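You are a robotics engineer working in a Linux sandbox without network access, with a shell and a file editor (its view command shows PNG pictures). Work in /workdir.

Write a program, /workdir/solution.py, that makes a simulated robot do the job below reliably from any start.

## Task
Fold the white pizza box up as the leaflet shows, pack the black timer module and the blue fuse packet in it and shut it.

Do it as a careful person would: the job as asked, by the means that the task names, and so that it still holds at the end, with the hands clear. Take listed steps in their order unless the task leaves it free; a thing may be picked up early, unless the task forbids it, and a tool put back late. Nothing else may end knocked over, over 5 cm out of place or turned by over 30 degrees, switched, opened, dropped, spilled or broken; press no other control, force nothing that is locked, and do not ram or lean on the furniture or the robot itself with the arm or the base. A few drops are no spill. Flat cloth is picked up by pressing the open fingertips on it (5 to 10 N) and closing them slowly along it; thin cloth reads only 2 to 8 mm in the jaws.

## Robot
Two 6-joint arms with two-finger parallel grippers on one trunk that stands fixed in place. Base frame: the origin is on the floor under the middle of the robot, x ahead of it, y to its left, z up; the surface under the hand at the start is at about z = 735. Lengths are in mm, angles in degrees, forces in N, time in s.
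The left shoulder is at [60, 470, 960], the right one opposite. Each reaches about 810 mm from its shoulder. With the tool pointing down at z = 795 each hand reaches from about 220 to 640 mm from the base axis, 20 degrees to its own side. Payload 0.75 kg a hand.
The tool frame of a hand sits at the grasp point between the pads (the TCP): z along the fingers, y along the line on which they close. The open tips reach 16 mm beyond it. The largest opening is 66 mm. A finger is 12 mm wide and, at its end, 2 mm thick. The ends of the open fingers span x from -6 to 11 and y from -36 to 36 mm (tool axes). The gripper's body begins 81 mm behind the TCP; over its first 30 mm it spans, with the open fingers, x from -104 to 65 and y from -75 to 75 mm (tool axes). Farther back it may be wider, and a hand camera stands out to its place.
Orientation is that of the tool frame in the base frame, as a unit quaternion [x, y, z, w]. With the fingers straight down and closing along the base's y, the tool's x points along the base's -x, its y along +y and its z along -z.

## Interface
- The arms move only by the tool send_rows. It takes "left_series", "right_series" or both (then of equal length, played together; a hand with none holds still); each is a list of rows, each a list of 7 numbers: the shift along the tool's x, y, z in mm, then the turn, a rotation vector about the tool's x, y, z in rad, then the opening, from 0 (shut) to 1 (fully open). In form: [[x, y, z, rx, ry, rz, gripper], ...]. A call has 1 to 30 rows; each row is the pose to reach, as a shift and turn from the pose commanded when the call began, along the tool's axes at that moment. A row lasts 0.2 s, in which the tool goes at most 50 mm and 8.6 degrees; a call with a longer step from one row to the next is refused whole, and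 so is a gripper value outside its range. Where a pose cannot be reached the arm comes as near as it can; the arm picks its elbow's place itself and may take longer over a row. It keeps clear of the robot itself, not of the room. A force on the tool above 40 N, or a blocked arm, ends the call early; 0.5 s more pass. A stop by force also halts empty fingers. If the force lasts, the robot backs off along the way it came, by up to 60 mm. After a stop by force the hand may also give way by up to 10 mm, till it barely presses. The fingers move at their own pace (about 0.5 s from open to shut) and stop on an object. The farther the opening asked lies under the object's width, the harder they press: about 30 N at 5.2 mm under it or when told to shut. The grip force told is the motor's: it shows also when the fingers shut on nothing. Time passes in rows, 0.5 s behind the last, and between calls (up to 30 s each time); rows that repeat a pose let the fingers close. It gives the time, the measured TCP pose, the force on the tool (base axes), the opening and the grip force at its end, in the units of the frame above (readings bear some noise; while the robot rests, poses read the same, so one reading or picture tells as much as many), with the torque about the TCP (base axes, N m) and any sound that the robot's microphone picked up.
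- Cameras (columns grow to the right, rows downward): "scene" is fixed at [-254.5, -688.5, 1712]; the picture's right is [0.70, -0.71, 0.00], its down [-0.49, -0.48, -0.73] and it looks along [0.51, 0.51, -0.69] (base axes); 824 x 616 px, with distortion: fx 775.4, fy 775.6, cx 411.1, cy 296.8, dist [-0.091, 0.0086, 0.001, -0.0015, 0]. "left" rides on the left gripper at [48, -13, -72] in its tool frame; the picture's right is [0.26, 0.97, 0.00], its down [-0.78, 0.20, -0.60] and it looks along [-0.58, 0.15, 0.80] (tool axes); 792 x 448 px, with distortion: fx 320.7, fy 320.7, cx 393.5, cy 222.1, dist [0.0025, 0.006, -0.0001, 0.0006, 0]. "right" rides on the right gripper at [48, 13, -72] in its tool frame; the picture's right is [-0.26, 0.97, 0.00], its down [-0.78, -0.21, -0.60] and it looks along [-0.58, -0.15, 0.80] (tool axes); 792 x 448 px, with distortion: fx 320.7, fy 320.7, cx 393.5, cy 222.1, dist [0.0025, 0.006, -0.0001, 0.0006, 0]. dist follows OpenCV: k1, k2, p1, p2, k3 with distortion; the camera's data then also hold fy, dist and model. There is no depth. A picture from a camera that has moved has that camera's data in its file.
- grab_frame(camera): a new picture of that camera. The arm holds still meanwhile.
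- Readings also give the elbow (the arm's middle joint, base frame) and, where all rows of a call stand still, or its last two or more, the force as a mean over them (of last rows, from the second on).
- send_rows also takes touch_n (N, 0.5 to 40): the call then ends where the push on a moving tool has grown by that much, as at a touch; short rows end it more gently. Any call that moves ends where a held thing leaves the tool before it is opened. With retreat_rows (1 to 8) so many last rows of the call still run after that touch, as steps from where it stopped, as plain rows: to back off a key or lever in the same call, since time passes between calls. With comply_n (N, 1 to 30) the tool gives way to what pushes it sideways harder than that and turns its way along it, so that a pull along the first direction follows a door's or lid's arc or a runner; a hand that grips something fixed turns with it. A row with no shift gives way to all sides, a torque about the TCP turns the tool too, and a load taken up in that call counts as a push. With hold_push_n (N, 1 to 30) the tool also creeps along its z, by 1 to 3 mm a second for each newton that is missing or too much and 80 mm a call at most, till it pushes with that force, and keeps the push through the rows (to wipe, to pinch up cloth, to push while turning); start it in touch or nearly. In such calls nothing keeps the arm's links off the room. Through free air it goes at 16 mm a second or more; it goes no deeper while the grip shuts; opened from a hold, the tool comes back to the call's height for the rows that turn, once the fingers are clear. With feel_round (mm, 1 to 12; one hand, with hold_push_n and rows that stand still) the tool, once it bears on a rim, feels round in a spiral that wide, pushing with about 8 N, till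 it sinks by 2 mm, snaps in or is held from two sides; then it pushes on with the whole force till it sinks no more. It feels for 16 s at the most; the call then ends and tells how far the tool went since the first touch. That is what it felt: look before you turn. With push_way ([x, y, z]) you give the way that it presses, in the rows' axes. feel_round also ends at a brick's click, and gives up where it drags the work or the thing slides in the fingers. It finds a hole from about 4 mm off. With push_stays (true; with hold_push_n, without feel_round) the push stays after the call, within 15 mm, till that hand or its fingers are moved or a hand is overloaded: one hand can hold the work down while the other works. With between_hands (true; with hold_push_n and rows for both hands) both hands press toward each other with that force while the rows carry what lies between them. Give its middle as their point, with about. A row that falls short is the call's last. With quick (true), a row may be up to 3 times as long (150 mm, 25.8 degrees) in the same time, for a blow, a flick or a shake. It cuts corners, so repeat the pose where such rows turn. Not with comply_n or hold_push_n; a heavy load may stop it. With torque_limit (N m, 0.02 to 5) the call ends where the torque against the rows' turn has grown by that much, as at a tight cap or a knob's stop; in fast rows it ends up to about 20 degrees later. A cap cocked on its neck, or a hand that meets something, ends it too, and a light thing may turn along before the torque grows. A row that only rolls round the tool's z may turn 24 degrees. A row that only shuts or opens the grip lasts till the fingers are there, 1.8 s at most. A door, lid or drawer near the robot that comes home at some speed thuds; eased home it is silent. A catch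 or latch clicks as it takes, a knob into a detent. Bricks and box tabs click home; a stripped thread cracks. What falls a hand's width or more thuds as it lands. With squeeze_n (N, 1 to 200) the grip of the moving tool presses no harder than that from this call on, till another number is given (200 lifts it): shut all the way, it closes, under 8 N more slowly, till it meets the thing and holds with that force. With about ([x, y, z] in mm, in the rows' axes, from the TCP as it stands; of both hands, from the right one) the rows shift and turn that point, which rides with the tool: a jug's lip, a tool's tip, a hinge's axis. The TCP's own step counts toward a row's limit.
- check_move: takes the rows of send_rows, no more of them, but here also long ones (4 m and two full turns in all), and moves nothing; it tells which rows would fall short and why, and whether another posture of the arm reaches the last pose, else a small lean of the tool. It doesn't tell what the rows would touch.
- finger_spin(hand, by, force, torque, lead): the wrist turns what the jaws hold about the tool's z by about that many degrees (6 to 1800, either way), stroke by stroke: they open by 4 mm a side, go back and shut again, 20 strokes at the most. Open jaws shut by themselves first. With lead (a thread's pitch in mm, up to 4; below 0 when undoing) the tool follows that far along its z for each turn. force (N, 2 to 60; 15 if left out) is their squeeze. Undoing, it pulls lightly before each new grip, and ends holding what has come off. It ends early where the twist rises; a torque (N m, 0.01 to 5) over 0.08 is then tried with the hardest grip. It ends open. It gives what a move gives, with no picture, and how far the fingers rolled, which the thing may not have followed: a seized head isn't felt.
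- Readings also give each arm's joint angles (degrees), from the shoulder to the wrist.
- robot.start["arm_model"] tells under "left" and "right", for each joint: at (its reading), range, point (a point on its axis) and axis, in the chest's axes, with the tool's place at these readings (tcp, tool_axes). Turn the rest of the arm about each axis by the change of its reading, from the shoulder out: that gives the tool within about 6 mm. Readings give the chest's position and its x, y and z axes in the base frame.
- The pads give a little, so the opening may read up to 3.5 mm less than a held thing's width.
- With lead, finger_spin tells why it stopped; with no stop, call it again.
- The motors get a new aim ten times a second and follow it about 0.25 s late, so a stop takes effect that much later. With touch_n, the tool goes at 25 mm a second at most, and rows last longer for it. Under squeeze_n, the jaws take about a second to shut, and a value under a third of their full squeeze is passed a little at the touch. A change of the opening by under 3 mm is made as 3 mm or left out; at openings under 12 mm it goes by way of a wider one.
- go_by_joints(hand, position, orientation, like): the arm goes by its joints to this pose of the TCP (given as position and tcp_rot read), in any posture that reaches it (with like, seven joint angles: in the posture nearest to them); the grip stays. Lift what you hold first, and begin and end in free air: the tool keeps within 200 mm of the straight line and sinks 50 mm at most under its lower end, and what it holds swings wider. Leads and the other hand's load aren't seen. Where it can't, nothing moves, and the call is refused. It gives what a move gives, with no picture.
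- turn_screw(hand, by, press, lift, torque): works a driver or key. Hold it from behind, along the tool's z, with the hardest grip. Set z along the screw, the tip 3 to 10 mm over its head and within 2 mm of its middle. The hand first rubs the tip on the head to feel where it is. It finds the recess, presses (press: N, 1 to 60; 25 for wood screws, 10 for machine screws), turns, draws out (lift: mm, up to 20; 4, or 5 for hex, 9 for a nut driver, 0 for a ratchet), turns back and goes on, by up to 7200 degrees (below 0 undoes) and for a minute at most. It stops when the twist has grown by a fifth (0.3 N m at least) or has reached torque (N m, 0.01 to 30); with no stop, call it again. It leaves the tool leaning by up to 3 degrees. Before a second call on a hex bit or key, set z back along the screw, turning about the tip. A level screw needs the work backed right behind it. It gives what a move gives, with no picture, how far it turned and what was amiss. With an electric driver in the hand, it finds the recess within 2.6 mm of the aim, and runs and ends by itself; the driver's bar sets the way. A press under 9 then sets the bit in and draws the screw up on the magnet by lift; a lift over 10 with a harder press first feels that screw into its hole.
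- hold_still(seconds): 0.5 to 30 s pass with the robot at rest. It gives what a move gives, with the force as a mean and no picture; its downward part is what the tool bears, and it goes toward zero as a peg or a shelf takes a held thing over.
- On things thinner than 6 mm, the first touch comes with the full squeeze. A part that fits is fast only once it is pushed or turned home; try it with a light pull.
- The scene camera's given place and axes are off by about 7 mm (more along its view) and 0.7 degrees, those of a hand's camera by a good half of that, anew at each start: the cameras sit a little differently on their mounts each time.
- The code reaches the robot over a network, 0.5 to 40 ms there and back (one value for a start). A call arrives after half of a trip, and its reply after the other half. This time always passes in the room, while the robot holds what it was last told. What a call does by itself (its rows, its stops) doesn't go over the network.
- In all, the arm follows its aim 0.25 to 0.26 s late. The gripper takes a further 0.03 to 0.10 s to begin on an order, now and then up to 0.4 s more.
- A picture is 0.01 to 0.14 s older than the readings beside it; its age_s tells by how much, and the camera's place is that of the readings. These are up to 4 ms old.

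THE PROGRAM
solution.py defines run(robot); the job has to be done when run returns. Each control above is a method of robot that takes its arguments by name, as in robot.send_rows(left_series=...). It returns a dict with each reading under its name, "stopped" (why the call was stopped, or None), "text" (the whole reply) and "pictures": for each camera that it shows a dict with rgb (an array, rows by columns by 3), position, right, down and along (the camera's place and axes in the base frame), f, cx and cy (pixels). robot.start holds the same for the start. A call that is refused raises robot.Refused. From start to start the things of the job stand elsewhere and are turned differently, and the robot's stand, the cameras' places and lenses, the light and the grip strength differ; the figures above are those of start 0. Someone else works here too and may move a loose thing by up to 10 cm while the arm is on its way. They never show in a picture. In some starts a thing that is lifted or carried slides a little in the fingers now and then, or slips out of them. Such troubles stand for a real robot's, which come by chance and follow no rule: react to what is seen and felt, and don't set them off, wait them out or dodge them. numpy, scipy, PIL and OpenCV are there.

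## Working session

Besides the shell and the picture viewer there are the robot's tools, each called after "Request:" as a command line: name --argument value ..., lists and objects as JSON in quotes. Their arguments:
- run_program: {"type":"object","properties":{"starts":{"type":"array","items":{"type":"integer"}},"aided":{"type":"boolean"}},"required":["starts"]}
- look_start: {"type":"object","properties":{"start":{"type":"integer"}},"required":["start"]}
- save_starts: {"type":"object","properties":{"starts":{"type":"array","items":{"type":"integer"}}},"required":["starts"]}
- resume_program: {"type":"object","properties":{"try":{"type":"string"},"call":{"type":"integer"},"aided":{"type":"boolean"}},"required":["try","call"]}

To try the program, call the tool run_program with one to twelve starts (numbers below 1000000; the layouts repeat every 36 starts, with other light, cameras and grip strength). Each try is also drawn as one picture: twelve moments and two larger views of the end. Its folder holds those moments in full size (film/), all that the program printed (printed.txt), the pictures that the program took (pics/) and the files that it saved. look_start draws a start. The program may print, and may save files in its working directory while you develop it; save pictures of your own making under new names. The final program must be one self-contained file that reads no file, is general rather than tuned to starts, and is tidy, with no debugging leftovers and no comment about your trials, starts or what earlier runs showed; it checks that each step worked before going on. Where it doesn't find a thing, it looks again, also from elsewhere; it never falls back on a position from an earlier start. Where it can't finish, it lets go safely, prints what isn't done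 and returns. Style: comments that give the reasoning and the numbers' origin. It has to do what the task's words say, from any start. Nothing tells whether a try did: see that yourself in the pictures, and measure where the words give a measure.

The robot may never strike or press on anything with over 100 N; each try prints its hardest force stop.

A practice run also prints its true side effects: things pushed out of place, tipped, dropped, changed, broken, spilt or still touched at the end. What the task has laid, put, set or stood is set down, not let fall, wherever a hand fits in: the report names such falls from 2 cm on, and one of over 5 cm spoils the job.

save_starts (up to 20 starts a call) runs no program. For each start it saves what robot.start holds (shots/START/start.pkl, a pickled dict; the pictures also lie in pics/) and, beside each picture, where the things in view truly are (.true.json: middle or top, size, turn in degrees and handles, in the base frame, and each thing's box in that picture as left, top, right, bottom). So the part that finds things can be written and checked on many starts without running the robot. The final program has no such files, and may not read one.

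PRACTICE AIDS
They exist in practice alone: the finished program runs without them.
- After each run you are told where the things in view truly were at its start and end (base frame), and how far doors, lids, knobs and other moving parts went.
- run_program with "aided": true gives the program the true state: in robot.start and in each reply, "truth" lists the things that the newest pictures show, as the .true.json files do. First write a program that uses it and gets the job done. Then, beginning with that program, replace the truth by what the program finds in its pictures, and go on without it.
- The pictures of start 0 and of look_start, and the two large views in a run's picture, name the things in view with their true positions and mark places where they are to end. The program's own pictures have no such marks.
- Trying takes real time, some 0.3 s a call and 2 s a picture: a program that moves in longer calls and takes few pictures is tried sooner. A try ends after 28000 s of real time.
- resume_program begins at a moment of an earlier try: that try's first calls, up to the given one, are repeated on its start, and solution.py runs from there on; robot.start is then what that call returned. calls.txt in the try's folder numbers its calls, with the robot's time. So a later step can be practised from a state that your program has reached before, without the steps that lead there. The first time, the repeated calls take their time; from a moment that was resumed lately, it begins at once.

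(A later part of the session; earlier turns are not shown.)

```bash
cd /workdir && sed -n 341,660p src/g_steps.py
```

```text
        back, side = -ridge.R[:, 2], self.box.U * np.sign(self.helps[1][0])
        Path(helper).relax().by(Z * 70).over(ridge.slack(side * 20 + V * 90 + Z * 40), 80).to(ridge.slack(back * 30)).to(ridge.slack(Z * 6)).play()
        helper.settle()
        self.bot.heard, pinch = '', Pose(arm.point(), arm.goal.R)
        Path(helper).to(ridge.but(load=-Z * 20), 5).wait(1).play()
        for force in (8, 14, 20, 26):
            Path(arm).to(pinch.but(load=-Z * force), 2).wait(3).play()
            if self.bot.heard.count('click') >= 2:
                break
        Path(arm).to(Pose(arm.point(), pinch.R), 3).by(0, 3, width=40).wait(1).play(squeeze_n=200)
        Path(helper).relax().by(back * 40).play()
        Path(arm).by(Z * 60).play()


class Raise(Step):
    """Swing the back wall and the lid up, leading them by the flap's outer face.

    The fingertip sticks to the card and would buckle the lid if it crept toward the crease, so
    it runs on a spiral that widens by 2.5 mm.
    """
    name, top, result = 'back', 100., {'back': 45., 'lid': 4.}
    spots = [(u, v) for v in (0, 15) for u in (0, -30, 30)]

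    def done(self, box):
        return box.total('back', 'lid') >= 33

    def stages(self, box):
        return np.linspace(box.angle['back'], self.top, 6)

    def bent(self, box, a):
        return box.but({'back': min(a, 90), 'lid': box.angle['lid'] + max(a - 90, 0)})

    def pose(self, box, a, sign, skew):
        raised = self.bent(box, a)
        _, along, n = raised.on('lid', 0, 0)[1].T
        point = raised.on('flap', 0, 225.7, -1)[0] + along * np.interp(a, [0, 90], [1, 3.5])
        R = leaning(-box.V, np.interp(a, [0, 30, 70], [38, 30, 18]), sign * box.V) @ Ry(skew)
        return Pose(point, R, finger(sign), OPEN, n * np.interp(a - box.angle['back'], [0, 15], [0, 1.8]))

    def run(self):
        V = self.box.V
        self.engage(self.at(self.box.angle['back']).slack(V * 22 + Z * 55))
        start = self.box.angle['back']
        self.line_up(self.at(start).slack(V * 16))
        Path(self.arm).to(self.at(start), 3).through(map(self.at, steps(start, self.top, 4))).play()
        self.bot.hold(8)
        self.leave(Path(self.arm).through(self.at(a).slack() for a in steps(self.top, 36, 8)).by(V * 12).by(Z * 70))


class Pack(Step):
    """The right hand takes one of the goods across its width and sets it down in its half of the box.

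    The places leave 12 mm or more to where the wings and the flap come down.
    """
    result, packed, LEANS = {}, False, (0, 15, -15, 28, -28)

    def __init__(self, good, u):
        self.good, self.name, self.u = good, good.name, u

    def done(self, box):
        return self.packed

    def grip(self, foot, yaw, lean, width=0.):
        return Pose(foot + 4 * Z, Rz(yaw) @ frame(-Z, Y) @ Ry(lean), TIP, width)

    def team(self, box):
        box = box.but(place=(0, 0, 0))
        ways = {(yaw, lean): abs(lean) / 4 for yaw, lean in product(range(0, 360, 90), self.LEANS)}
        return Team(Strokes(ways, lambda *way: [self.grip(box.at(self.u, 9, CARD), *way)], box.standing()), hands=('right',))

    def stroke(self, count, first, last, lean):
        """From where the good lies to its place, no higher than it must be to pass what stands in its way."""
        foot, spot, card = self.good.foot, self.box.at(self.u, 9, CARD), self.box.standing()
        poses = []
        for t in np.linspace(0, 1, count):
            point = foot + (spot - foot) * t
            away = np.maximum(norm(card[:, :2] - point[:2], axis=1) - 52, 0)
            point[2] = max(TABLE + 36, (card[:, 2] + 11 - away).max())
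            poses.append(self.grip(point, first + (last - first) * t, lean))
        return [self.grip(foot, first, lean), *poses, self.grip(spot, last, lean)]

    def reach(self):
        """Hover over the good till its own camera shows it right under the fingers. Returns the way to carry it."""
        arm, good, eyes = self.arm, self.good, self.eyes
        for _ in range(3):
            square = (self.box.place[2] - good.yaw + 45) % 90 - 45
            ways = {(first, first + square + turn, lean): abs(lean) / 4 + abs(square + turn) / 60 for first, turn, lean
                    in product((good.yaw, good.yaw + 180), range(-180, 181, 90), self.LEANS)}
            team = Team(Strokes(ways, lambda *way: self.stroke(6, *way), self.box.standing()), hands=('right',))
            score, _, (first, last, lean), _ = team.choose(eyes.room, (0, 0, 0))
            print('    way', round(score), round(first), round(last), lean)
            if score < -15:
                break
            foot, yaw, grip = good.foot, good.yaw, self.grip(good.foot, first, lean, OPEN)
            self.bot.travel({arm: grip.slack(-80 * grip.R[:, 2])}, eyes.headroom())
            if not good.find(eyes.view('right'), foot, self.box):
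                self.search()
            turned = (good.yaw - yaw + 90) % 180 - 90
            if norm(good.foot - foot) < 12 and abs(turned) < 12:
                return first + turned, last, lean
        raise Trouble(f'the {self.name} could not be reached')

    def search(self):
        known = [] if self.good.foot is None else [self.good.foot]
        board = [] if self.eyes.room.board is None else [self.eyes.room.board]
        table = [(self.eyes.room.line[1] + x, y) for y in (-290, -130, -400) for x in (120, 260)]
        self.eyes.search(self.good, [*known, *board, self.box.at(0, 0), *table])

    def check_grip(self):
        if abs(self.arm.width + 1.5 - self.good.size[1]) > 5:    # the pads give by up to 3.5 mm
            raise Trouble(f'the {self.name} is not in the fingers')

    def set_down(self, pose):
        self.line_up(pose.slack(8 * Z), 5)
        self.line_up(pose, 3)
        self.bot.laden = False
        Path(self.arm).by(0, 4, width=self.good.size[1] + 11).wait(1).by(-70 * pose.R[:, 2]).play()

    def run(self):
        arm, good = self.arm, self.good
        self.eyes.aside(self.helper)
        self.search()
        way = self.reach()
        grip, *carry, _ = self.stroke(int(norm(self.box.local(good.foot)) / 16) + 4, *way)
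        self.line_up(grip.but(-22 * grip.R[:, 2], width=OPEN))
        self.line_up(grip.but(width=OPEN), 3)
        Path(arm).through([grip]).wait(5).play(squeeze_n=good.squeeze)
        self.check_grip()
        try:
            self.bot.laden = True
            Path(arm).to(carry[0], 4).through(carry).play()
            self.check_grip()
            self.eyes.glance(arm, strict=True)
            self.set_down(self.stroke(2, *way)[-1])
        except Trouble:
            if arm.width > good.size[1] - 8 and self.bot.laden:    # still held, so it goes back where it lay
                nearest = int(np.argmin([norm(pose.point[:2] - arm.point()[:2]) for pose in carry]))
                Path(arm).to(carry[nearest], 5).through(carry[nearest::-1]).play()
                self.set_down(grip)
            raise
        finally:
            self.bot.laden, good.foot = False, arm.point()
        self.search()
        u, v, _ = self.box.local(good.corners()).T
        print('    packed', u, v)
        self.packed = np.abs(u).max() < 78 and -31 < v.min() and v.max() < 56


class Shut(Step):
    """Lead the lid over, tuck the flap in behind the front wall and press the lid home.

    The stage `a` is the sum of the back wall's and the lid's angles. From 148 on the hand forks
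    the box's back corner: one finger lies on the lid, the other backs the back wall.
    """
    name, result = 'lid', SHUT

    def done(self, box):
        return box.shut and self.start(box) >= 174

    def start(self, box):
        return box.total('back', 'lid')

    def bent(self, box, a):
        lid = max(min(box.angle['lid'], 50), a - 90)
        return box.but({'back': a - lid, 'lid': lid})

    def pose(self, box, a, sign, skew):
        V, bent = box.V, self.bent(box, a)
        point, R = bent.on('lid', 0, 104.7 + np.interp(a, [80, 140, 148], [100, 104, 55]), -1)
        if a < 81:    # so far the lid overhangs, and the finger's side bears on its end
            point = bent.on('lid', 0, 217.7, -1)[0] - np.interp(a, [45, 81], [16, 13]) * (V * sind(9) + Z * cosd(9))
        width, tilt = np.interp(a, [160, 170], [60, OPEN]), np.interp(a, [100, 135, 148, 158], [30, 22, 22, 30])
        force = min(np.interp(a, [90, 140, 148], [2, 2.8, 4]), (a - self.start(box)) / 20)
        load = unit(R[:, 2] - Z * np.interp(a, [100, 140], [0, 1])) * force
        return Pose(point, leaning(-V, tilt, sign * V) @ Ry(skew), finger(-sign, width + 2), width, load)

    def tucker(self, box, v, h, sign, skew):
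        return Pose(box.at(0, v, h), leaning(box.V, 45, sign * box.V) @ Ry(skew))

    def team(self, box):
        box = box.but(place=(0, 0, 0))
        lead = Strokes(SKEWS, lambda *way: [self.pose(box, a, *way) for a in (self.start(box), 135, 148, 157, 166)], NOTHING)
        spots = (-57, WALL), (-57, WALL), (-92, 96), (-47, 64), (-51, 50)
        return Team(lead, Strokes(SKEWS, lambda *way: [self.tucker(box, *spot, *way) for spot in spots], NOTHING))

    def hold_pose(self):
        return self.tucker(self.box, -57, WALL + .5, *self.helps[0])

    def on_flap(self, a, fold):
        """The tucking fingertip 24 mm down the flap, whose crease then takes 0.09 N for each degree."""
        point, R = self.bent(self.box, a).but({'flap': fold}).on('flap', 0, 241.7, -1)
        return self.hold_pose().but(point=point, load=R[:, 2] * .09 * max(fold - self.box.angle['flap'], 0))

    def tuck(self):
        """The flap's edge passes the front wall from 98 degrees on. The fingertip sticks to the card,
        so its track alone sets both the flap's and the lid's angle."""
        arm, helper, box, V = self.arm, self.helper, self.box, self.box.V
        _, v, h = box.local(arm.point(arm.goal.at))
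        first = 180 - atand(h - WALL - .5, 61.5 - v)    # the finger on the lid tells how far down it is
        Path(helper).to(self.on_flap(first, box.angle['flap'] - 30)).play()
        helper.settle()
        extra = np.zeros(3)
        for a, fold in (*np.linspace((first, box.angle['flap']), (157, 104), 6), (160, 103), (163, 102), (166, 101)):
            for _ in range(4 if fold > 100 else 2):
                # Should the box give way, the finger behind its back wall goes along with it.
                given = max(box.local(arm.point(finger(self.way[0], arm.width)))[1] - 66, 0) * (fold > 80)
                tip, lid = self.on_flap(a, fold).but(V * given), self.at(a)
                load = tip.load + extra
                Path(helper).to(tip.but(load=load), 2).play(Path(arm).to(lid.but(load=lid.load - V * (V @ load)), 2))
                short = tip.point - helper.point()
                extra = np.clip(extra + .3 * short, -5, 5)
                if norm(short) < 3:
                    break
            if abs(short @ V) > 6 or abs(short[2]) > 6:
                raise Trouble('the flap did not go in')
        Path(helper).relax().by(Z * 5 - V * 25).play(Path(arm).to(lid, 2))

    def run(self):
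        arm, helper, V = self.arm, self.helper, self.box.V
        self.engage(self.at(self.start(self.box)).slack(V * 22 + Z * 20))
        start = self.start(self.box)
        Path(arm).to(self.at(start), 3).play()
        if not self.box.shut:
            Path(arm).through(map(self.at, (*steps(start, 140, 4), *steps(140, 148, 1)))).play()
            Path(helper).relax().by(Z * 4).by(Z * 4 - V * 35).by(Z * 42).play()
            Path(arm).through(map(self.at, (150, 152))).play()
            self.tuck()
        path = Path(arm).through(self.at(a).but(load=-6 * Z) for a in (170, 174, 178, 181))
        path.to(path.end.but(load=-14 * Z), 4).play()
        self.bot.hold(10)
        self.leave(Path(arm).relax().by(Z * 8 + V * 3, 3).by(Z * 45 + V * 10, 5))


class Move:
    """One straight stroke that shifts and turns the box by `move`, and how well the arms could do it."""

    def __init__(self, room, box, move):
        self.move = move
        boxes = [self.along(box, t) for t in np.linspace(0, 1, 7)]
        lying = lying_room(room, box, np.array([b.place for b in boxes]))
        score, self.hand, way, helps = self.team(boxes).choose(room, (0, 0, 0))
        self.score, self.ways = min(score, lying.min() - min(lying[0] - 8, 7)), (way, *helps)

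    def along(self, box, t):
        return box.but(place=box.place + self.move * t)

    def parts(self):
        """Fractions of the stroke, one for each row, 8 mm apart."""
        return steps(0, 1, 8 / (norm(self.move * SLIDE_MM) + 16))


class Slide(Move):
    """Drag the flat blank with a fingertip of each hand; card grips the pads better than the mat.

    A panel rubs on the mat at its corners, so the fingertips steer well only near corners far apart.
    """
    SPOTS = {(s * u, v): name + tag * (name == 'side') for s, tag in ((-1, '-'), (1, '+')) for name, u, v in (
        ('flap', 58, 236), ('lid', 72, 200), ('back', 76, 83), ('side', 113, 0), ('front', 76, -85), ('inner', 70, -135))}

    def team(self, boxes):
        spots = [spot for spot, name in self.SPOTS.items() if all(boxes[0].angle[NAMES[i]] < 5 for i in family(NAMES.index(name)))]
        strokes = []
        for directions in ((-80, -45, -10), (10, 45, 80)):
            ways = {way: abs(way[2] - 27) / 8 for way in fingertip_ways(spots, directions, (10, 20, 32), (0,))}
            strokes.append(Strokes(ways, lambda spot, *way: [fingertip(b.at(*spot, CARD), *way) for b in boxes[::3]], NOTHING, True))
        team = Team(*strokes, hands=('left',))
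        team.gaps[0] = np.minimum(team.gaps[0], (cdist(*(s.point[:, 0] for s in strokes)) - 140) / 8)
        return team

    def perform(self, eyes):
        bot = eyes.bot

        def tips(t):
            return [fingertip(self.along(eyes.box, t).at(*spot, CARD), *way) for spot, *way in self.ways]
        bot.travel({arm: tip.slack(Z * 25) for arm, tip in zip(bot.arms, tips(0))}, eyes.headroom())
        eyes.glance(bot.left, strict=True)
        # The finger that goes farther does the work, while pressing with the other mostly adds friction.
        lengths = np.array([norm(b.point - a.point) for a, b in zip(tips(0), tips(1))])
        pushes = 5 + 12 * lengths / lengths.max()
        bot.play([Path(arm).to(tip.slack(Z * 6), 2).to(tip.but(load=-Z * push), 4) for arm, tip, push in zip(bot.arms, tips(0), pushes)])
        paths, start = [Path(arm) for arm in bot.arms], np.array([arm.point(arm.goal.at) for arm in bot.arms])
        for t in self.parts():
            for path, tip, push in zip(paths, tips(t), pushes):
                along = tip.point - path.end.point
                path.append(tip.but(load=(.4 * along / max(norm(along), 2) - Z) * push))    # friction on the mat
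        bot.play(paths)
        end = np.array([arm.point(arm.goal.at) for arm in bot.arms])
        print('    dragged', (end - [tip.point for tip in tips(1)]).ravel(), bot.reply['left_ft_force'], bot.reply['right_ft_force'])
        bot.play([Path(arm).to(arm.goal.but(point=np.append(point[:2], TABLE + CARD), load=-Z * 5), 1).relax().by(Z * 40)
                  for arm, point in zip(bot.arms, end)])
        # The box has gone as the fingertips have, unless they slipped.
        turn = wrap(np.subtract(*(atand(*(line[0] - line[1])[1::-1]) for line in (end, start))))
        origin = end.mean(0) + Rz(turn) @ (eyes.box.at(0, 0) - start.mean(0))
        eyes.box = eyes.box.but(place=(*origin[:2], wrap(eyes.box.place[2] + turn)))


class Draw(Move):
    """Draw the box along by a side wall, lifted by 2 mm so that only its own weight rubs on the mat."""

    def team(self, boxes):
        ways = {way: cost for way, cost in PINCHES.items() if boxes[0].angle['side+' if way[0] > 0 else 'side-'] > 65}
        strokes = Strokes(ways, lambda *way: [wall_pinch(box, 0, *way) for box in boxes], NOTHING)
        strokes.clear = Strokes(ways, lambda *way: [wall_pinch(boxes[0], 0, *way)], boxes[0].standing()).clear
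        return Team(strokes)

    def perform(self, eyes):
        bot, arm = eyes.bot, getattr(eyes.bot, self.hand)

        def pinch(t):
            return wall_pinch(self.along(eyes.box, t), 0, *self.ways[0])
        bot.travel({arm: pinch(0).slack(-40 * pinch(0).R[:, 2], width=30), bot.other(arm): parked(bot.other(arm))}, eyes.headroom())
        eyes.glance(arm, strict=True)
        Path(arm).to(pinch(0).but(width=30), 4).play()
        arm.settle()
        Path(arm).through([pinch(0)]).wait(2).play(squeeze_n=16)
        try:
            Path(arm).by(2 * Z, 2).through(pinch(t).but(2 * Z) for t in self.parts()).to(pinch(1), 2).play()
        finally:
            eyes.box = self.along(eyes.box, min(self.parts(), key=lambda t: norm(pinch(t).p - arm.tool()[0]) + norm(rvec(pinch(t).R.T @ arm.tool()[1]))))
        Path(arm).by(0, 3, width=28).by(-45 * arm.goal.R[:, 2]).play(squeeze_n=200)
```

```bash
cd /workdir && cat src/j_job.py src/z_debug.py; cat sum.py; cat tmp/t20.py; cat res.py
```

```text
# ---------------------------------------------------------------- the job
def leaflet(box):
    """The stages of the job in the leaflet's order. Within a stage the first step that is missing comes next."""
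    near, far = '-+' if cosd(box.place[2]) > 0 else '+-'
    s = {'-': -1, '+': 1}
    return [
        [Lift('side' + near, 'side' + far), Lift('side' + far, 'side' + near),
         *(Fold('side' + tag, [(-u * s[tag], v) for v in (0, 35, -35) for u in (15, 35)], 148, 78, 86.) for tag in (near, far))],
        [Ear('front', far), Ear('front', near)],
        [Ear('back', near), Ear('back', far)],
        [Tip('front', (0, -88)), Roll()],
        # The flap is left springy, at about 55 degrees: its push on the front wall is what keeps the lid shut.
        [Tip('flap', (0, 238)), Fold('flap', [(0, 140), (0, 125), (-40, 130), (40, 130)], 97, 42, 54.)],
        [Lift('wing' + near, 'wing' + far), Lift('wing' + far, 'wing' + near),
         *(Fold('wing' + tag, [(-u * s[tag], v) for u, v in ((20, 140), (10, 160), (-10, 130), (45, 135))], 158, 88, 95.)
           for tag in (far, near))],
        # What is already folded is checked once more, since it cannot be mended with the lid up.
        [Roll(), Ear('back', near), Ear('back', far), Raise()],
        [Pack(good, u) for good, u in zip(goods(), (-36, 38))],
        [Raise(), Shut()]]


class Job:
    def __init__(self, robot):
        self.bot = Bot(robot)
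        self.eyes = Eyes(self.bot)

    def attempt(self, action, *arguments):
        """Do something, and get the hands out of it if it goes wrong."""
        try:
            action(*arguments)
            return True
        except Trouble as trouble:
            print('Trying again:', trouble)
            self.let_go()
            return False

    def let_go(self):
        """Open the fingers of the hands that are down at the work and draw them back, one by one if need be."""
        for arms in (self.bot.arms, self.bot.arms[:1], self.bot.arms[1:], self.bot.arms[:1]):
            paths = [Path(arm).by(0, 4, width=min(arm.width + 14, OPEN)) for arm in arms if arm.point()[2] < TABLE + 130]
            with suppress(Trouble):
                self.bot.play([path.by(-path.end.R[:, 2] * 30).by(Z * 50) for path in paths], squeeze_n=200)
                if len(arms) == 2:
                    return

    def look(self, result=()):
        if not any(self.attempt(self.eyes.look, dict(result), rank) for rank in range(5)):
            raise Trouble('the box was not found again')

    def move_box(self, coming):
        """Bring the box to a place that suits the coming steps, in as few strokes as the arms allow."""
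        eyes = self.eyes
        goal, promised = best_place(eyes.room, eyes.box, coming)
        print('goal', PLACES[goal], round(promised))
        for _ in range(8):
            off = norm(difference(PLACES[goal], eyes.box.place) * SLIDE_MM)
            if off < 8 or off < 35 and coming[0].plan(eyes)[0] > min(promised - 3, 6) and eyes.lies_well():
                return
            before, route = routes(eyes.room, eyes.box)[1], [goal]
            while before[route[-1]] >= 0:
                route.append(before[route[-1]])
            kind, moves = Draw if has_handle(eyes.box) else Slide, []
            for target in dict.fromkeys(route[int(part * (len(route) - 1))] for part in (0, .3, .5, .7, .85)):
                moves.append(kind(eyes.room, eyes.box, difference(PLACES[target], eyes.box.place)))
                if moves[-1].score > 4:
                    break
            move = max(moves, key=lambda m: m.score)
            if move.score < -10:
                return
            print('slide', move.move, round(move.score), move.ways, move.hand)
            self.attempt(move.perform, eyes)
            self.look()

    def finish(self, stage, later):
        eyes, placed = self.eyes, False
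        while missing := [step for step in stage if not step.done(eyes.box)]:
            step = missing[0]
            score, *plan = step.plan(eyes)
            if not placed and (score < 3 or not eyes.lies_well()):
                self.move_box(missing + later)
                placed = True
                continue
            step.tries, placed = step.tries + 1, False
            if step.tries > 5:
                raise Trouble(f'this step did not work: {step}')
            print('STEP', step, round(score), plan)
            if score > -15:
                self.attempt(step.perform, eyes, *plan)
                self.look(step.result)

    def work(self):
        self.eyes.calibrate()
        self.look()
        stages = leaflet(self.eyes.box)
        for i, stage in enumerate(stages):
            self.finish(stage, sum(stages[i + 1:], []))
        # The lid has to stay shut by itself.
        self.bot.hold(10)
        self.look()
        self.finish(stages[-1], [])


def run(robot):
    job = Job(robot)
    try:
        job.work()
        print('The box is folded, packed and shut.')
    except Trouble as trouble:
        job.let_go()
        print('The job is not done:', trouble)

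# ---------------- practice-only helpers
import builtins,traceback,pickle
np.set_printoptions(precision=1,suppress=True,linewidth=200)
_LOG=[];_REC=[];_N=[0];TRUTH={}
def print(*a): _LOG.append(' '.join(str(x) for x in a))
class _Spy:
    def __init__(s,r): s._r=r;s.start=r.start;s.Refused=r.Refused;_tr(r.start)
    def __getattr__(s,k):
        f=getattr(s._r,k)
        def g(**kw):
            _N[0]+=1
            r=f(**kw);_tr(r)
            if r.get('stopped'): print('  [stopped]',_N[0],r['stopped'][:140])
            for a,b in r.items():
                if 'reach' in a or 'sound' in a or not a.startswith(('left','right','time','chest','taken','stop','text','pictures','truth','hardest','the ')): print('  [key]',_N[0],a[:12],str(b)[:130])
            for l in r['text'].split('\n'):
                if not l.startswith(('left','right','time','chest','taken','stop','hardest','heard')): print('  [txt]',_N[0],l[:140])
            _REC.append((k,kw,{a:b for a,b in r.items() if a not in('pictures','text')}))
            return r
        return g
def _tr(r):
    for e in r.get('truth') or []: TRUTH[e['name'].replace('white pizza box ','')]=dict(e,n=_N[0])
TN={'white pizza box':('base',0,0),'front wall':('front',0,-83.2),'wall top':('top',0,-108.2),'inner wall':('inner',0,-132.5),'back wall':('back',0,83.3),'lid':('lid',0,161.3),'lid flap':('flap',0,234.9)}
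for w,s,t in(('left',-1,'-'),('right',1,'+')):
    TN.update({w+' side':('side'+t,s*113.2,0),w+' front ear':('front ear'+t,s*113,-85.3),w+' back ear':('back ear'+t,s*113,82.6),w+' lid wing':('wing'+t,s*102.7,164)})
def true_box():
    last=max(e['n'] for e in TRUTH.values());b=TRUTH['white pizza box']
    box=Box((*b['centre'][:2],b['yaw']),{TN[n][0]:e['now'] for n,e in TRUTH.items() if n in TN and 'now' in e})
    use=[n for n,e in TRUTH.items() if n in TN and e['n']>=last-1]
    def res(x):
        R,t=box.but(place=x).frames();return np.concatenate([(t[NAMES.index(TN[n][0])]+R[NAMES.index(TN[n][0])]@[*TN[n][1:],0]-TRUTH[n]['centre'])[:2] for n in use]+[(x-box.place)*.05])
    return box.but(place=least_squares(res,box.place,loss='soft_l1').x)
def short(n): return (''.join(w[0] for w in n.split()) if ' ' in n else n[:2])+(n[-1] if n[-1] in '+-' else '')
def angles(b=None):
    b=b or true_box();return f'#{_N[0]} '+' '.join(f"{short(n)}={a:.0f}" for n,a in b.angle.items() if abs(a)>=1.5)+f" |{b.place}"

import time,base64,zlib
STATE=dict(marks={},gauge=None);RESUME=None;OVERRIDE=False;_T0=time.time()
def mine():
    t=true_box();a,b=STATE['gauge'];return t.but(place=[*(b.origin+b.R@a.R.T@(t.origin-a.origin))[:2],wrap(t.place[2]+b.place[2]-a.place[2])])
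def off(box,t):
    last=max(e['n'] for e in TRUTH.values());fresh={TN[n][0] for n,e in TRUTH.items() if n in TN and e['n']>=last-1}
    d=difference(box.place,t.place);da={n:box.angle[n]-t.angle[n] for n in NAMES if n in fresh}
    return d,da,f'off {d} '+' '.join(f'{short(n)}{a:+.0f}' for n,a in da.items() if abs(a)>2.5)
_track=track
def track(views,box,result,*a):
    n=_N[0]-len(views);STATE['marks'][n]=(box.place,box.angle,dict(result),STATE.get('stage',0));t0=time.process_time()
    b=_track(views,box,result,*a)
    if not TRUTH: print('  look',n,angles(b) if b else None);return b
    t=mine();STATE.setdefault('truth',{})[n]=(t.place,t.angle)
    if b:
        d,da,text=off(b,t);c,e=agreement(views,b);bad=norm(d*SLIDE_MM)>6 or max(abs(a) for n,a in da.items() if n not in('top','inner'))>7
        print('  look',n,angles(t).split(' ',1)[1],text,f'{c.sum():.0f}/{e.sum()} {time.process_time()-t0:.1f}s','BAD'*int(bad))
    else: print('  look',n,angles(t),'LOST')
    return t if OVERRIDE and (not b or bad) else b
_glance=Eyes.glance
def glance(self,arm,*a,**k):
    before=self.box;view=self.view;vs=[]
    self.view=lambda c:(vs.append(view(c)),vs[0])[1]
    try: _glance(self,arm,*a,**k)
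    finally:
        del self.view;c,e=agreement(vs,self.box);STATE.setdefault('glances',{})[_N[0]]=(before.place,before.angle,a)
        print('    glance',_N[0],arm.hand,f'{c.sum():.0f}/{e.sum()}',difference(self.box.place,before.place),off(self.box,mine())[2] if TRUTH else '')
Eyes.glance=glance
def main(robot):
    if RESUME: _N[0]=RESUME[0]
    J=Job(robot);E=J.eyes;first=0
    if RESUME:
        STATE.update(pickle.loads(zlib.decompress(base64.b64decode(RESUME[1]))));E.room=Room.__new__(Room);E.room.__dict__.update(STATE['room'])
        if STATE.get('g'): STATE['gauge']=[Box(p) for p in STATE['g']]
        for a,c in zip(J.bot.arms,STATE['cal']): a.cal=c;a.forget()
        J.bot.restate();place,angle,result,first=STATE['marks'][RESUME[0]];E.box=Box(place,angle);STATE['stage']=first
    else:
        E.calibrate();STATE.update(cal=[a.cal for a in J.bot.arms],room=E.room.__dict__,place=E.box.place);result={}
        if TRUTH: STATE['gauge']=true_box(),E.box;STATE['g']=[b.place for b in STATE['gauge']]
    J.look(result);stages=leaflet(Box(STATE['place']))
    for i in range(first,min(len(stages),LAST+1)):
        STATE['stage']=i;J.finish(stages[i],sum(stages[i+1:],[]));print(f"-- stage {i} done, robot {J.bot.reply['time_s']:.0f} s, real {time.time()-_T0:.0f} s")
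    J.bot.hold(10);J.look()
    if LAST>8: J.finish(stages[-1],[]);print('-- all done')
LAST=99
class Enough(Exception): pass
def fine(cls,rows=3,stop=True):
    old=cls.run;eng=cls.engage
    def engage(self,*a): eng(self,*a);Bot.ROWS=rows
    def run(self):
        try: old(self)
        except Trouble as t:
            print('trouble',t)
            if not stop: raise
        finally: Bot.ROWS=30
        if stop: raise Enough
    cls.run=run;cls.engage=engage
def run(robot):
    try: main(_Spy(robot))
    except Exception: print(traceback.format_exc()[-900:]);builtins.print(traceback.format_exc()[-200:])
    open('log.txt','w').write('\n'.join(_LOG).replace('np.float64','')+'\n');pickle.dump(_REC,open('rec.pkl','wb'));STATE['gauge']=None;pickle.dump(STATE,open('state.pkl','wb'))
#!/usr/bin/env python3
"""sum.py RUN [starts]: one paragraph per try."""
import sys,glob,re
SH={'side':'si','front ear':'fe','back ear':'be','wing':'wi','flap':'fl','front':'fr','back':'ba','lid':'li'}
for d in sorted(glob.glob(f'/workdir/runs/{sys.argv[1]}_*')):
    if sys.argv[2:] and d.split('start')[-1] not in sys.argv[2:]: continue
    out=[];cur=None;last=None
    try: L=open(d+'/log.txt').read().split('\n')
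    except OSError: print(d,'no log');continue
    for l in L:
        if m:=re.match(r"STEP (\w+) (.*?) (-?\d+) \['(.)",l): cur=('step',m[1],m[2],m[3],m[4])
        elif m:=re.match(r'slide \[(.*?)\] (-?\d+) (.*)',l): cur=('move',[float(x) for x in m[1].split()],m[2],'S' if m[3].count('(')>3 else 'D')
        elif l.startswith('Trying'): out.append('!!'+re.sub(r'\(the readings.*|stopped in |the force on the tool passed its limit at |; the commanded.*','',l[14:])[:75]+'!!')
        elif 'heard' in l: out.append('<'+l.split('heard')[1].strip()+'>')
        elif l.startswith('    packed'): out.append('packed')
        elif l.startswith('  look') and '|' in l:
            A=dict(re.findall(r'(\S+)=(-?\d+)',l));p=[float(x) for x in l.split('|[')[1].split(']')[0].split()];n=l.split()[1]
            d3=[p[0]-last[0],p[1]-last[1],(p[2]-last[2]+180)%360-180] if last else [0,0,0];P='%.0f,%.0f,%.0f'%tuple(p)
            if cur is None: out.append(f'@{P}')
            elif cur[0]=='move':
                e=[a-b for a,b in zip(d3,cur[1])];err=(e[0]**2+e[1]**2+(2.5*e[2])**2)**.5
                out.append(f'{cur[3]}>{P}'+(f'(miss {err:.0f}/{(cur[1][0]**2+cur[1][1]**2+(2.5*cur[1][2])**2)**.5:.0f})' if err>9 else ''))
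            else:
                k=SH.get(cur[2].rstrip('+-'),'')+(cur[2][-1] if cur[2][-1] in '+-' else '');v=A.get(k,'0') if k else ''
                if cur[1]=='roll': v='/'.join(A.get(x,'0') for x in('fr','to','in'))
                if cur[1] in('raise','shut'): v='/'.join(A.get(x,'0') for x in('ba','li','fl','wi-','wi+'))
                if cur[1]=='tip' and k=='fr' or cur[1]=='fold' and k=='si+': v+='(s%s,%s)'%(A.get('si-',0),A.get('si+',0))
                mv=(d3[0]**2+d3[1]**2+(2.5*d3[2])**2)**.5
                out.append(f"{cur[1][:4] if cur[1]!='ear' else ''}{k}[{cur[3]}{cur[4]}]={v}"+(f'(moved {mv:.0f})' if mv>12 else '')+(f'#{n}' if cur[1] in('roll','raise','pack','shut') else ''))
            if 'BAD' in l or 'LOST' in l: out.append(f'{{#{n} '+re.sub(r' +',' ',l.split(' off ')[-1] if ' off ' in l else 'LOST')+'}')
            cur=None;last=p
        elif re.match(r'\S*(Trouble|Error|Enough)',l): out.append('END '+l[:100])
        elif l.startswith('-- stage'): T=l[3:]
    print('==',d.split('_')[-1],' '.join(out),'|',locals().get('T',''))
from lib import *
import sys
run,a,b=sys.argv[1],int(sys.argv[2]),int(sys.argv[3])
d=glob.glob(f'/workdir/runs/{run}*')[0];rec=pickle.load(open(d+'/rec.pkl','rb'));st=pickle.load(open(d+'/state.pkl','rb'))
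n0=int(re.search(r'RESUME=\((\d+)',open(d+'/solution.py').read())[1]) if 'RESUME=(' in open(d+'/solution.py').read() else 0
reply={}
m=max(k for k in st['marks'] if k<=a);box=Box(*st['truth'][m])
for i,(k,kw,r) in enumerate(rec):
    reply={**reply,**r};n=i+1+n0
    if a<=n<=b:
        bot=_B() if 0 else type('B',(),{})();bot.reply=reply;s=f'{n} {k[:5]} {len(kw.get("left_series",[]))}/{len(kw.get("right_series",[]))} t{reply["time_s"]:.0f}'
        for h in('left','right'):
            arm=Arm(bot,h);arm.cal=st['cal'][h=='right'];s+=f' | {box.local(arm.point())} w{arm.width:.0f} F{np.array(reply[h+"_ft_force"])@box.R}'
        t={e['name'].replace('white pizza box ',''):e for e in r.get('truth') or []}
        s+=' '+' '.join(f"{''.join(w[0] for w in n.split())}{t[n]['now']:.0f}" for n in(('front wall','wall top','inner wall','left side','right side','left front ear','right front ear') if len(sys.argv)<5 else ('back wall','lid','lid flap','left lid wing','right lid wing','left side','right side')) if n in t)
        print(s)
#!/usr/bin/env python3
"""res.py RUN CALL [extra python]: build solution.py to resume RUN at a look."""
import sys,glob,pickle,zlib,base64,os
d=glob.glob(f'/workdir/runs/{sys.argv[1]}*')[0];s=pickle.load(open(d+'/state.pkl','rb'));n=int(sys.argv[2]);assert n in s['marks'],sorted(s['marks'])
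s['marks']={n:s['marks'][n]};s.pop('truth',0);s.pop('glances',0)
open('/workdir/tmp/res.py','w').write(f"RESUME=({n},'{base64.b64encode(zlib.compress(pickle.dumps(s))).decode()}')\n"+'\n'.join(sys.argv[3:])+'\n')
os.system('/workdir/mk.sh tmp/res.py');print(os.path.basename(d))
```

```bash
cd /workdir && ./sum.py 051; ls runs | tail -12; ls runs/051_start2* | head; ls runs/051_start2*/pics | tail -5
```

```text
== start1 @457,61,-22 S>404,17,-53(miss 30/130) S>382,12,-93(miss 20/119) liftsi-[17r]=14 liftsi+[20l]=14 foldsi-[12l]=84 foldsi+[8r]=82(s84,82) fe+[5r]=84 fe-[4l]=85 be-[7l]=88 be+[7r]=88 tipfr[3r]=21(s84,83) D>422,38,-119 <click, click> rollfr[-1l]=89/81/98#237 D>440,119,-160 D>442,119,150 D>480,80,130 tipfl[18l]=17 foldfl[6r]=50 liftwi-[18l]=0 liftwi-[15l]=10 liftwi+[11r]=14 !!the box is no longer where it was!! foldwi+[4l]=14 foldwi+[3l]=101 foldwi-[9r]=101 D>462,19,60 D>402,-42,30 raisba[0l]=46/0/50/101/101#418 packed pack[14r]=#448 packed pack[4r]=#474 shutli[8l]=87/95/84/100/100#507 {#507 LOST} !!the box was not seen!! @400,-41,28 @400,-41,28 {#514 LOST} !!the box was not seen!! @400,-41,28 | stage 8 done, robot 1190 s, real 2129 s
== start10 @372,116,-13 S>390,94,-52(miss 23/119) S>385,21,-96(miss 12/141) liftsi-[16r]=15 liftsi+[20l]=14 foldsi-[12l]=85 foldsi+[9r]=82(s85,82) fe+[5r]=85 fe-[4l]=84 be-[6l]=87 be+[7r]=88 !!row 6 (row 6: the arm would meet the robot's body; short by 4.0 mm and 0.0 !! tipfr[7l]=0(s83,83) tipfr[8l]=18(s82,83) D>381,18,-120 D>402,22,-130 <click, click> rollfr[0l]=89/80/99#254 D>479,97,-180 D>482,80,130 tipfl[18l]=18 foldfl[6r]=53 liftwi-[17l]=0 liftwi-[16l]=10 liftwi+[14r]=15 !!the box is no longer where it was!! foldwi+[5l]=15 foldwi+[4l]=93 foldwi-[10r]=96 D>444,37,60 D>319,-62,-0 raisba[8l]=45/0/53/96/93#435 packed pack[18r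]=#461 packed pack[13r]=#481 shutli[19l]=52/52/34/94/91#518 {#518 [-0.5 -0.6 -0. ] to+4 in-4 ba-5 li+11 fl-22 135/172 8.2s BAD} shutli[14l]=52/54/32/93/92#549 {#549 [-0.1 -1. -0. ] to+4 in-4 ba-5 li+10 fl-18 be--5 wi-+3 133/168 5.9s BAD} !!row 6 (left hand): 40 N !! shutli[10l]=53/54/33/93/93#588 !!row 8 (left hand): 48 N !! shutli[13l]=53/54/33/92/92(moved 13)#622 D>320,-60,-0 !!row 8 (left hand): 42 N !! shutli[4l]=53/54/33/92/93(moved 14)#666 END <run_path>.Trouble: this step did not work: shut lid | stage 7 done, robot 1122 s, real 1978 s
/workdir/runs/051_start2 no log
== start28 @391,118,168 S>410,112,-158(miss 25/107) S>390,89,-143(miss 16/63) liftsi+[8l]=11 liftsi-[9r]=14 S>383,82,-141 foldsi+[3r]=83(s14,83) foldsi-[5l]=83 fe-[14l]=84 D>420,119,-160 fe+[10l]=84 D>382,78,-140 be+[14r]=89 D>362,98,-120 D>359,99,-71 D>380,20,-40 be-[21l]=89 tipfr[15l]=19(s83,83) <click, click> rollfr[0r]=89/82/97#295 D>442,-3,30 D>500,-60,60 tipfl[13r]=18 foldfl[9l]=51 !!the box is no longer where it was!! liftwi+[19r]=0 liftwi+[19r]=0 liftwi+[16r]=12 liftwi-[17l]=13 !!the box is no longer where it was!! foldwi-[7r]=13 foldwi-[5r]=92 foldwi+[12l]=98 D>400,-41,20 D>361,-38,-0 raisba[10l]=47/0/52/92/98#479 packed pack[13r]=#506 packed pack[6r]=#531 shutli[18l]=52/52/36/92/97#562 {#562 [ 0.6 0.3 -0. ] li-3 fl+8 122/138 3.7s BAD} !!row 7 (left hand): 46 N !! shutli[12l]=53/52/37/92/97#592 {#592 [-0.4 0.4 -0.2] ba-3 li+4 fl+53 131/163 3.1s BAD} !!row 8 (left hand): 43 N !! shutli[7l]=53/52/34/91/96#624 !!row 7 (left hand): 40 N !! shutli[3l]=53/52/37/91/94#656 {#656 [-0.4 0.3 -0.1] ba-5 li+8 fl-10 wi+-3 132/147 3.6s BAD} !!row 8 (left hand): 43 N !! shutli[5l]=53/52/38/91/93#693 END <run_path>.Trouble: this step did not work: shut lid | stage 7 done, robot 1239 s, real 2093 s
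== start3 @380,11,-6 S>390,-8,-76(miss 37/212) S>381,2,-90 liftsi-[18r]=13 liftsi+[20l]=14 foldsi-[12l]=84 foldsi+[6r]=82(s83,82) fe+[5r]=85 fe-[4l]=85 be-[7l]=87 be+[7r]=88 tipfr[12r]=19(s83,81) D>380,-21,-50 <click, click> rollfr[2r]=89/80/99#247 D>482,-18,60 tipfl[11r]=5 tipfl[10r]=5 tipfl[8r]=5 tipfl[8r]=6 tipfl[8r]=7 END <run_path>.Trouble: this step did not work: tip flap | stage 3 done, robot 581 s, real 1123 s
== start5 @386,-2,-2 S>393,8,-46(miss 39/146) S>368,-5,-73(miss 19/92) liftsi-[15r]=14 liftsi+[16l]=15 foldsi-[10l]=85 foldsi+[8r]=85(s84,85) fe+[8r]=84 D>380,3,-100 fe-[10l]=84 be-[4l]=88 be+[13r]=88 tipfr[8r]=18(s83,85) D>383,61,-130 <click, click> rollfr[0l]=89/85/94#237 D>439,102,-160 D>482,77,130 tipfl[18l]=18 foldfl[6r]=53 liftwi-[18l]=10 liftwi+[15r]=15 !!the box is no longer where it was!! foldwi+[4l]=15 foldwi+[3l]=100 foldwi-[9r]=100 D>464,16,60 D>338,-86,10 !!the arms would touch!! raisba[6l]=0/0/52/100/100#392 raisba[6l]=45/0/53/100/100#406 packed pack[20r]=#427 packed pack[12r]=#454 shutli[12l]=87/95/85/100/99#486 @341,-82,9 | stage 8 done, robot 1166 s, real 2071 s
== start6 @422,76,-34 S>396,75,-55(miss 21/77) S>385,79,-59 S>367,21,-87(miss 11/100) liftsi-[16r]=14 liftsi+[16l]=14 foldsi-[12l]=84 foldsi+[8r]=82(s84,82) fe+[10r]=84 D>358,2,-100 fe-[12l]=84 !!the arms would touch!! be-[5l]=91(moved 16) D>380,21,-120 be+[19r]=89 tipfr[14r]=18(s71,82) D>399,61,-139 !!row 7 (left hand): 41 N !! rollfr[2l]=52/33/9(moved 25)#267 <click, click> rollfr[2l]=89/89/90#290 D>459,101,-170 D>482,79,130 tipfl[18l]=18 foldfl[6r]=49 liftwi-[17l]=14 liftwi+[15r]=15 !!the box is no longer where it was!! foldwi+[4l]=15 D>461,60,110 foldwi+[9l]=98 foldwi-[9r]=96 !!the box is no longer where it was!! be+[16l]=79 be+[12l]=88 D>382,18,150 raisba[8r]=46/0/49/96/98#477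 packed pack[6r]=#508 packed pack[7r]=#538 !!the flap did not go in!! shutli[8r]=49/34/44/95/98(moved 70)#562 shutli[13r]=87/95/85/95/97#597 @373,85,152 | stage 8 done, robot 1378 s, real 2391 s
== start7 @402,51,15 S>444,12,-19(miss 121/191) S>384,-12,-64(miss 49/175) S>365,-2,-78 liftsi-[12r]=13 liftsi+[17l]=15 foldsi-[10l]=83 foldsi+[5r]=85(s83,85) fe+[9r]=84 fe-[3l]=85 be-[14l]=89 be+[4r]=88 tipfr[6l]=19(s83,83) D>378,-2,-50 <click, click> rollfr[2r]=89/80/99#245 D>431,-6,30(miss 12/204) D>480,-20,60 tipfl[11r]=0 tipfl[11r]=6 tipfl[9r]=7 D>525,70,120(miss 11/181) foldfl[9r]=7 tipfl[11l]=20 foldfl[6r]=20 foldfl[3r]=21(moved 36) D>524,76,120 foldfl[3r]=21(moved 13) D>525,77,120 !!the box is no longer where it was!! foldfl[2l]=21 END <run_path>.Trouble: this step did not work: fold flap | stage 3 done, robot 585 s, real 1138 s
== start8 @441,47,-2 S>446,44,-40(miss 25/119) S>409,18,-66(miss 14/90) liftsi-[5r]=14 liftsi+[11l]=14 foldsi-[7l]=83 foldsi+[6r]=85(s83,85) fe+[9r]=84 D>418,18,-11 fe-[9r]=85 be-[19l]=88 D>400,99,30 be+[11l]=88 D>399,99,-0 tipfr[8l]=19(s83,85) D>401,20,-19 rollfr[0r]=51/53/41#278 <click, click> rollfr[-1r]=89/90/89#302 D>481,-1,30 D>519,-37,50 tipfl[8r]=17 foldfl[5l]=52 liftwi-[13l]=12 liftwi+[12r]=15 foldwi+[9l]=96 D>520,-20,60 D>520,1,70 D>503,23,80 foldwi-[10r]=92 D>421,-18,40 D>406,-42,29 raisba[4l]=44/0/52/92/96#491 packed pack[13r]=#521 packed pack[3r]=#548 !!the flap did not go in!! shutli[7l]=48/32/48/92/96(moved 77)#568 {#568 [-10.7 8.6 -0.1] fr-33 to-44 in-36 ba+37 li+57 fl+38 95/149 33.0s BAD} D>402,-56,10(miss 11/107) {#582 [-2.9 21.7 -0.2] fr-33 to-41 in-22 ba+11 li-5 fl+28 wi+-7 158/253 16.5s BAD} shutli[17l]=50/34/52/92/96(moved 59)#614 {#614 [-1. -0.4 -0.2] fr-38 to-51 in-16 ba+4 li-6 fl+13 139/176 15.7s BAD} D>400,-19,-0 shutli[11l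]=88/96/84/91/95#662 @403,-20,-1 | stage 8 done, robot 1542 s, real 2570 s
== start9 @458,40,-18 S>400,-24,-66(miss 40/183) S>384,-20,-78 liftsi-[17r]=14 liftsi+[14l]=14 foldsi-[12l]=83 foldsi+[6r]=85(s83,85) fe+[7r]=84 fe-[3l]=85 be-[9l]=89 be+[4r]=88 tipfr[6l]=19(s83,85) D>381,1,-50 <click, click> rollfr[1r]=89/84/95#235 D>418,0,20 D>482,-59,50 tipfl[16r]=18 foldfl[8l]=52 liftwi-[15l]=11 !!the box is no longer where it was!! liftwi+[12r]=0 liftwi+[9r]=15 foldwi+[12l]=97 D>460,-19,90 foldwi-[9r]=96 D>400,-40,30 raisba[8l]=45/0/52/96/97#387 packed pack[14r]=#419 packed pack[4r]=#446 shutli[8l]=87/95/85/95/96#481 @396,-37,26 | stage 8 done, robot 1116 s, real 1992 s
049_start23
050_start4
051_start1
051_start10
051_start2
051_start28
051_start3
051_start5
051_start6
051_start7
051_start8
051_start9
runs/051_start2:
calls.txt
film
film.png
pics
printed.txt
solution.py

runs/051_start28:
calls.txt
720_left.png
751_left.json
751_left.png
752_right.json
752_right.png
```

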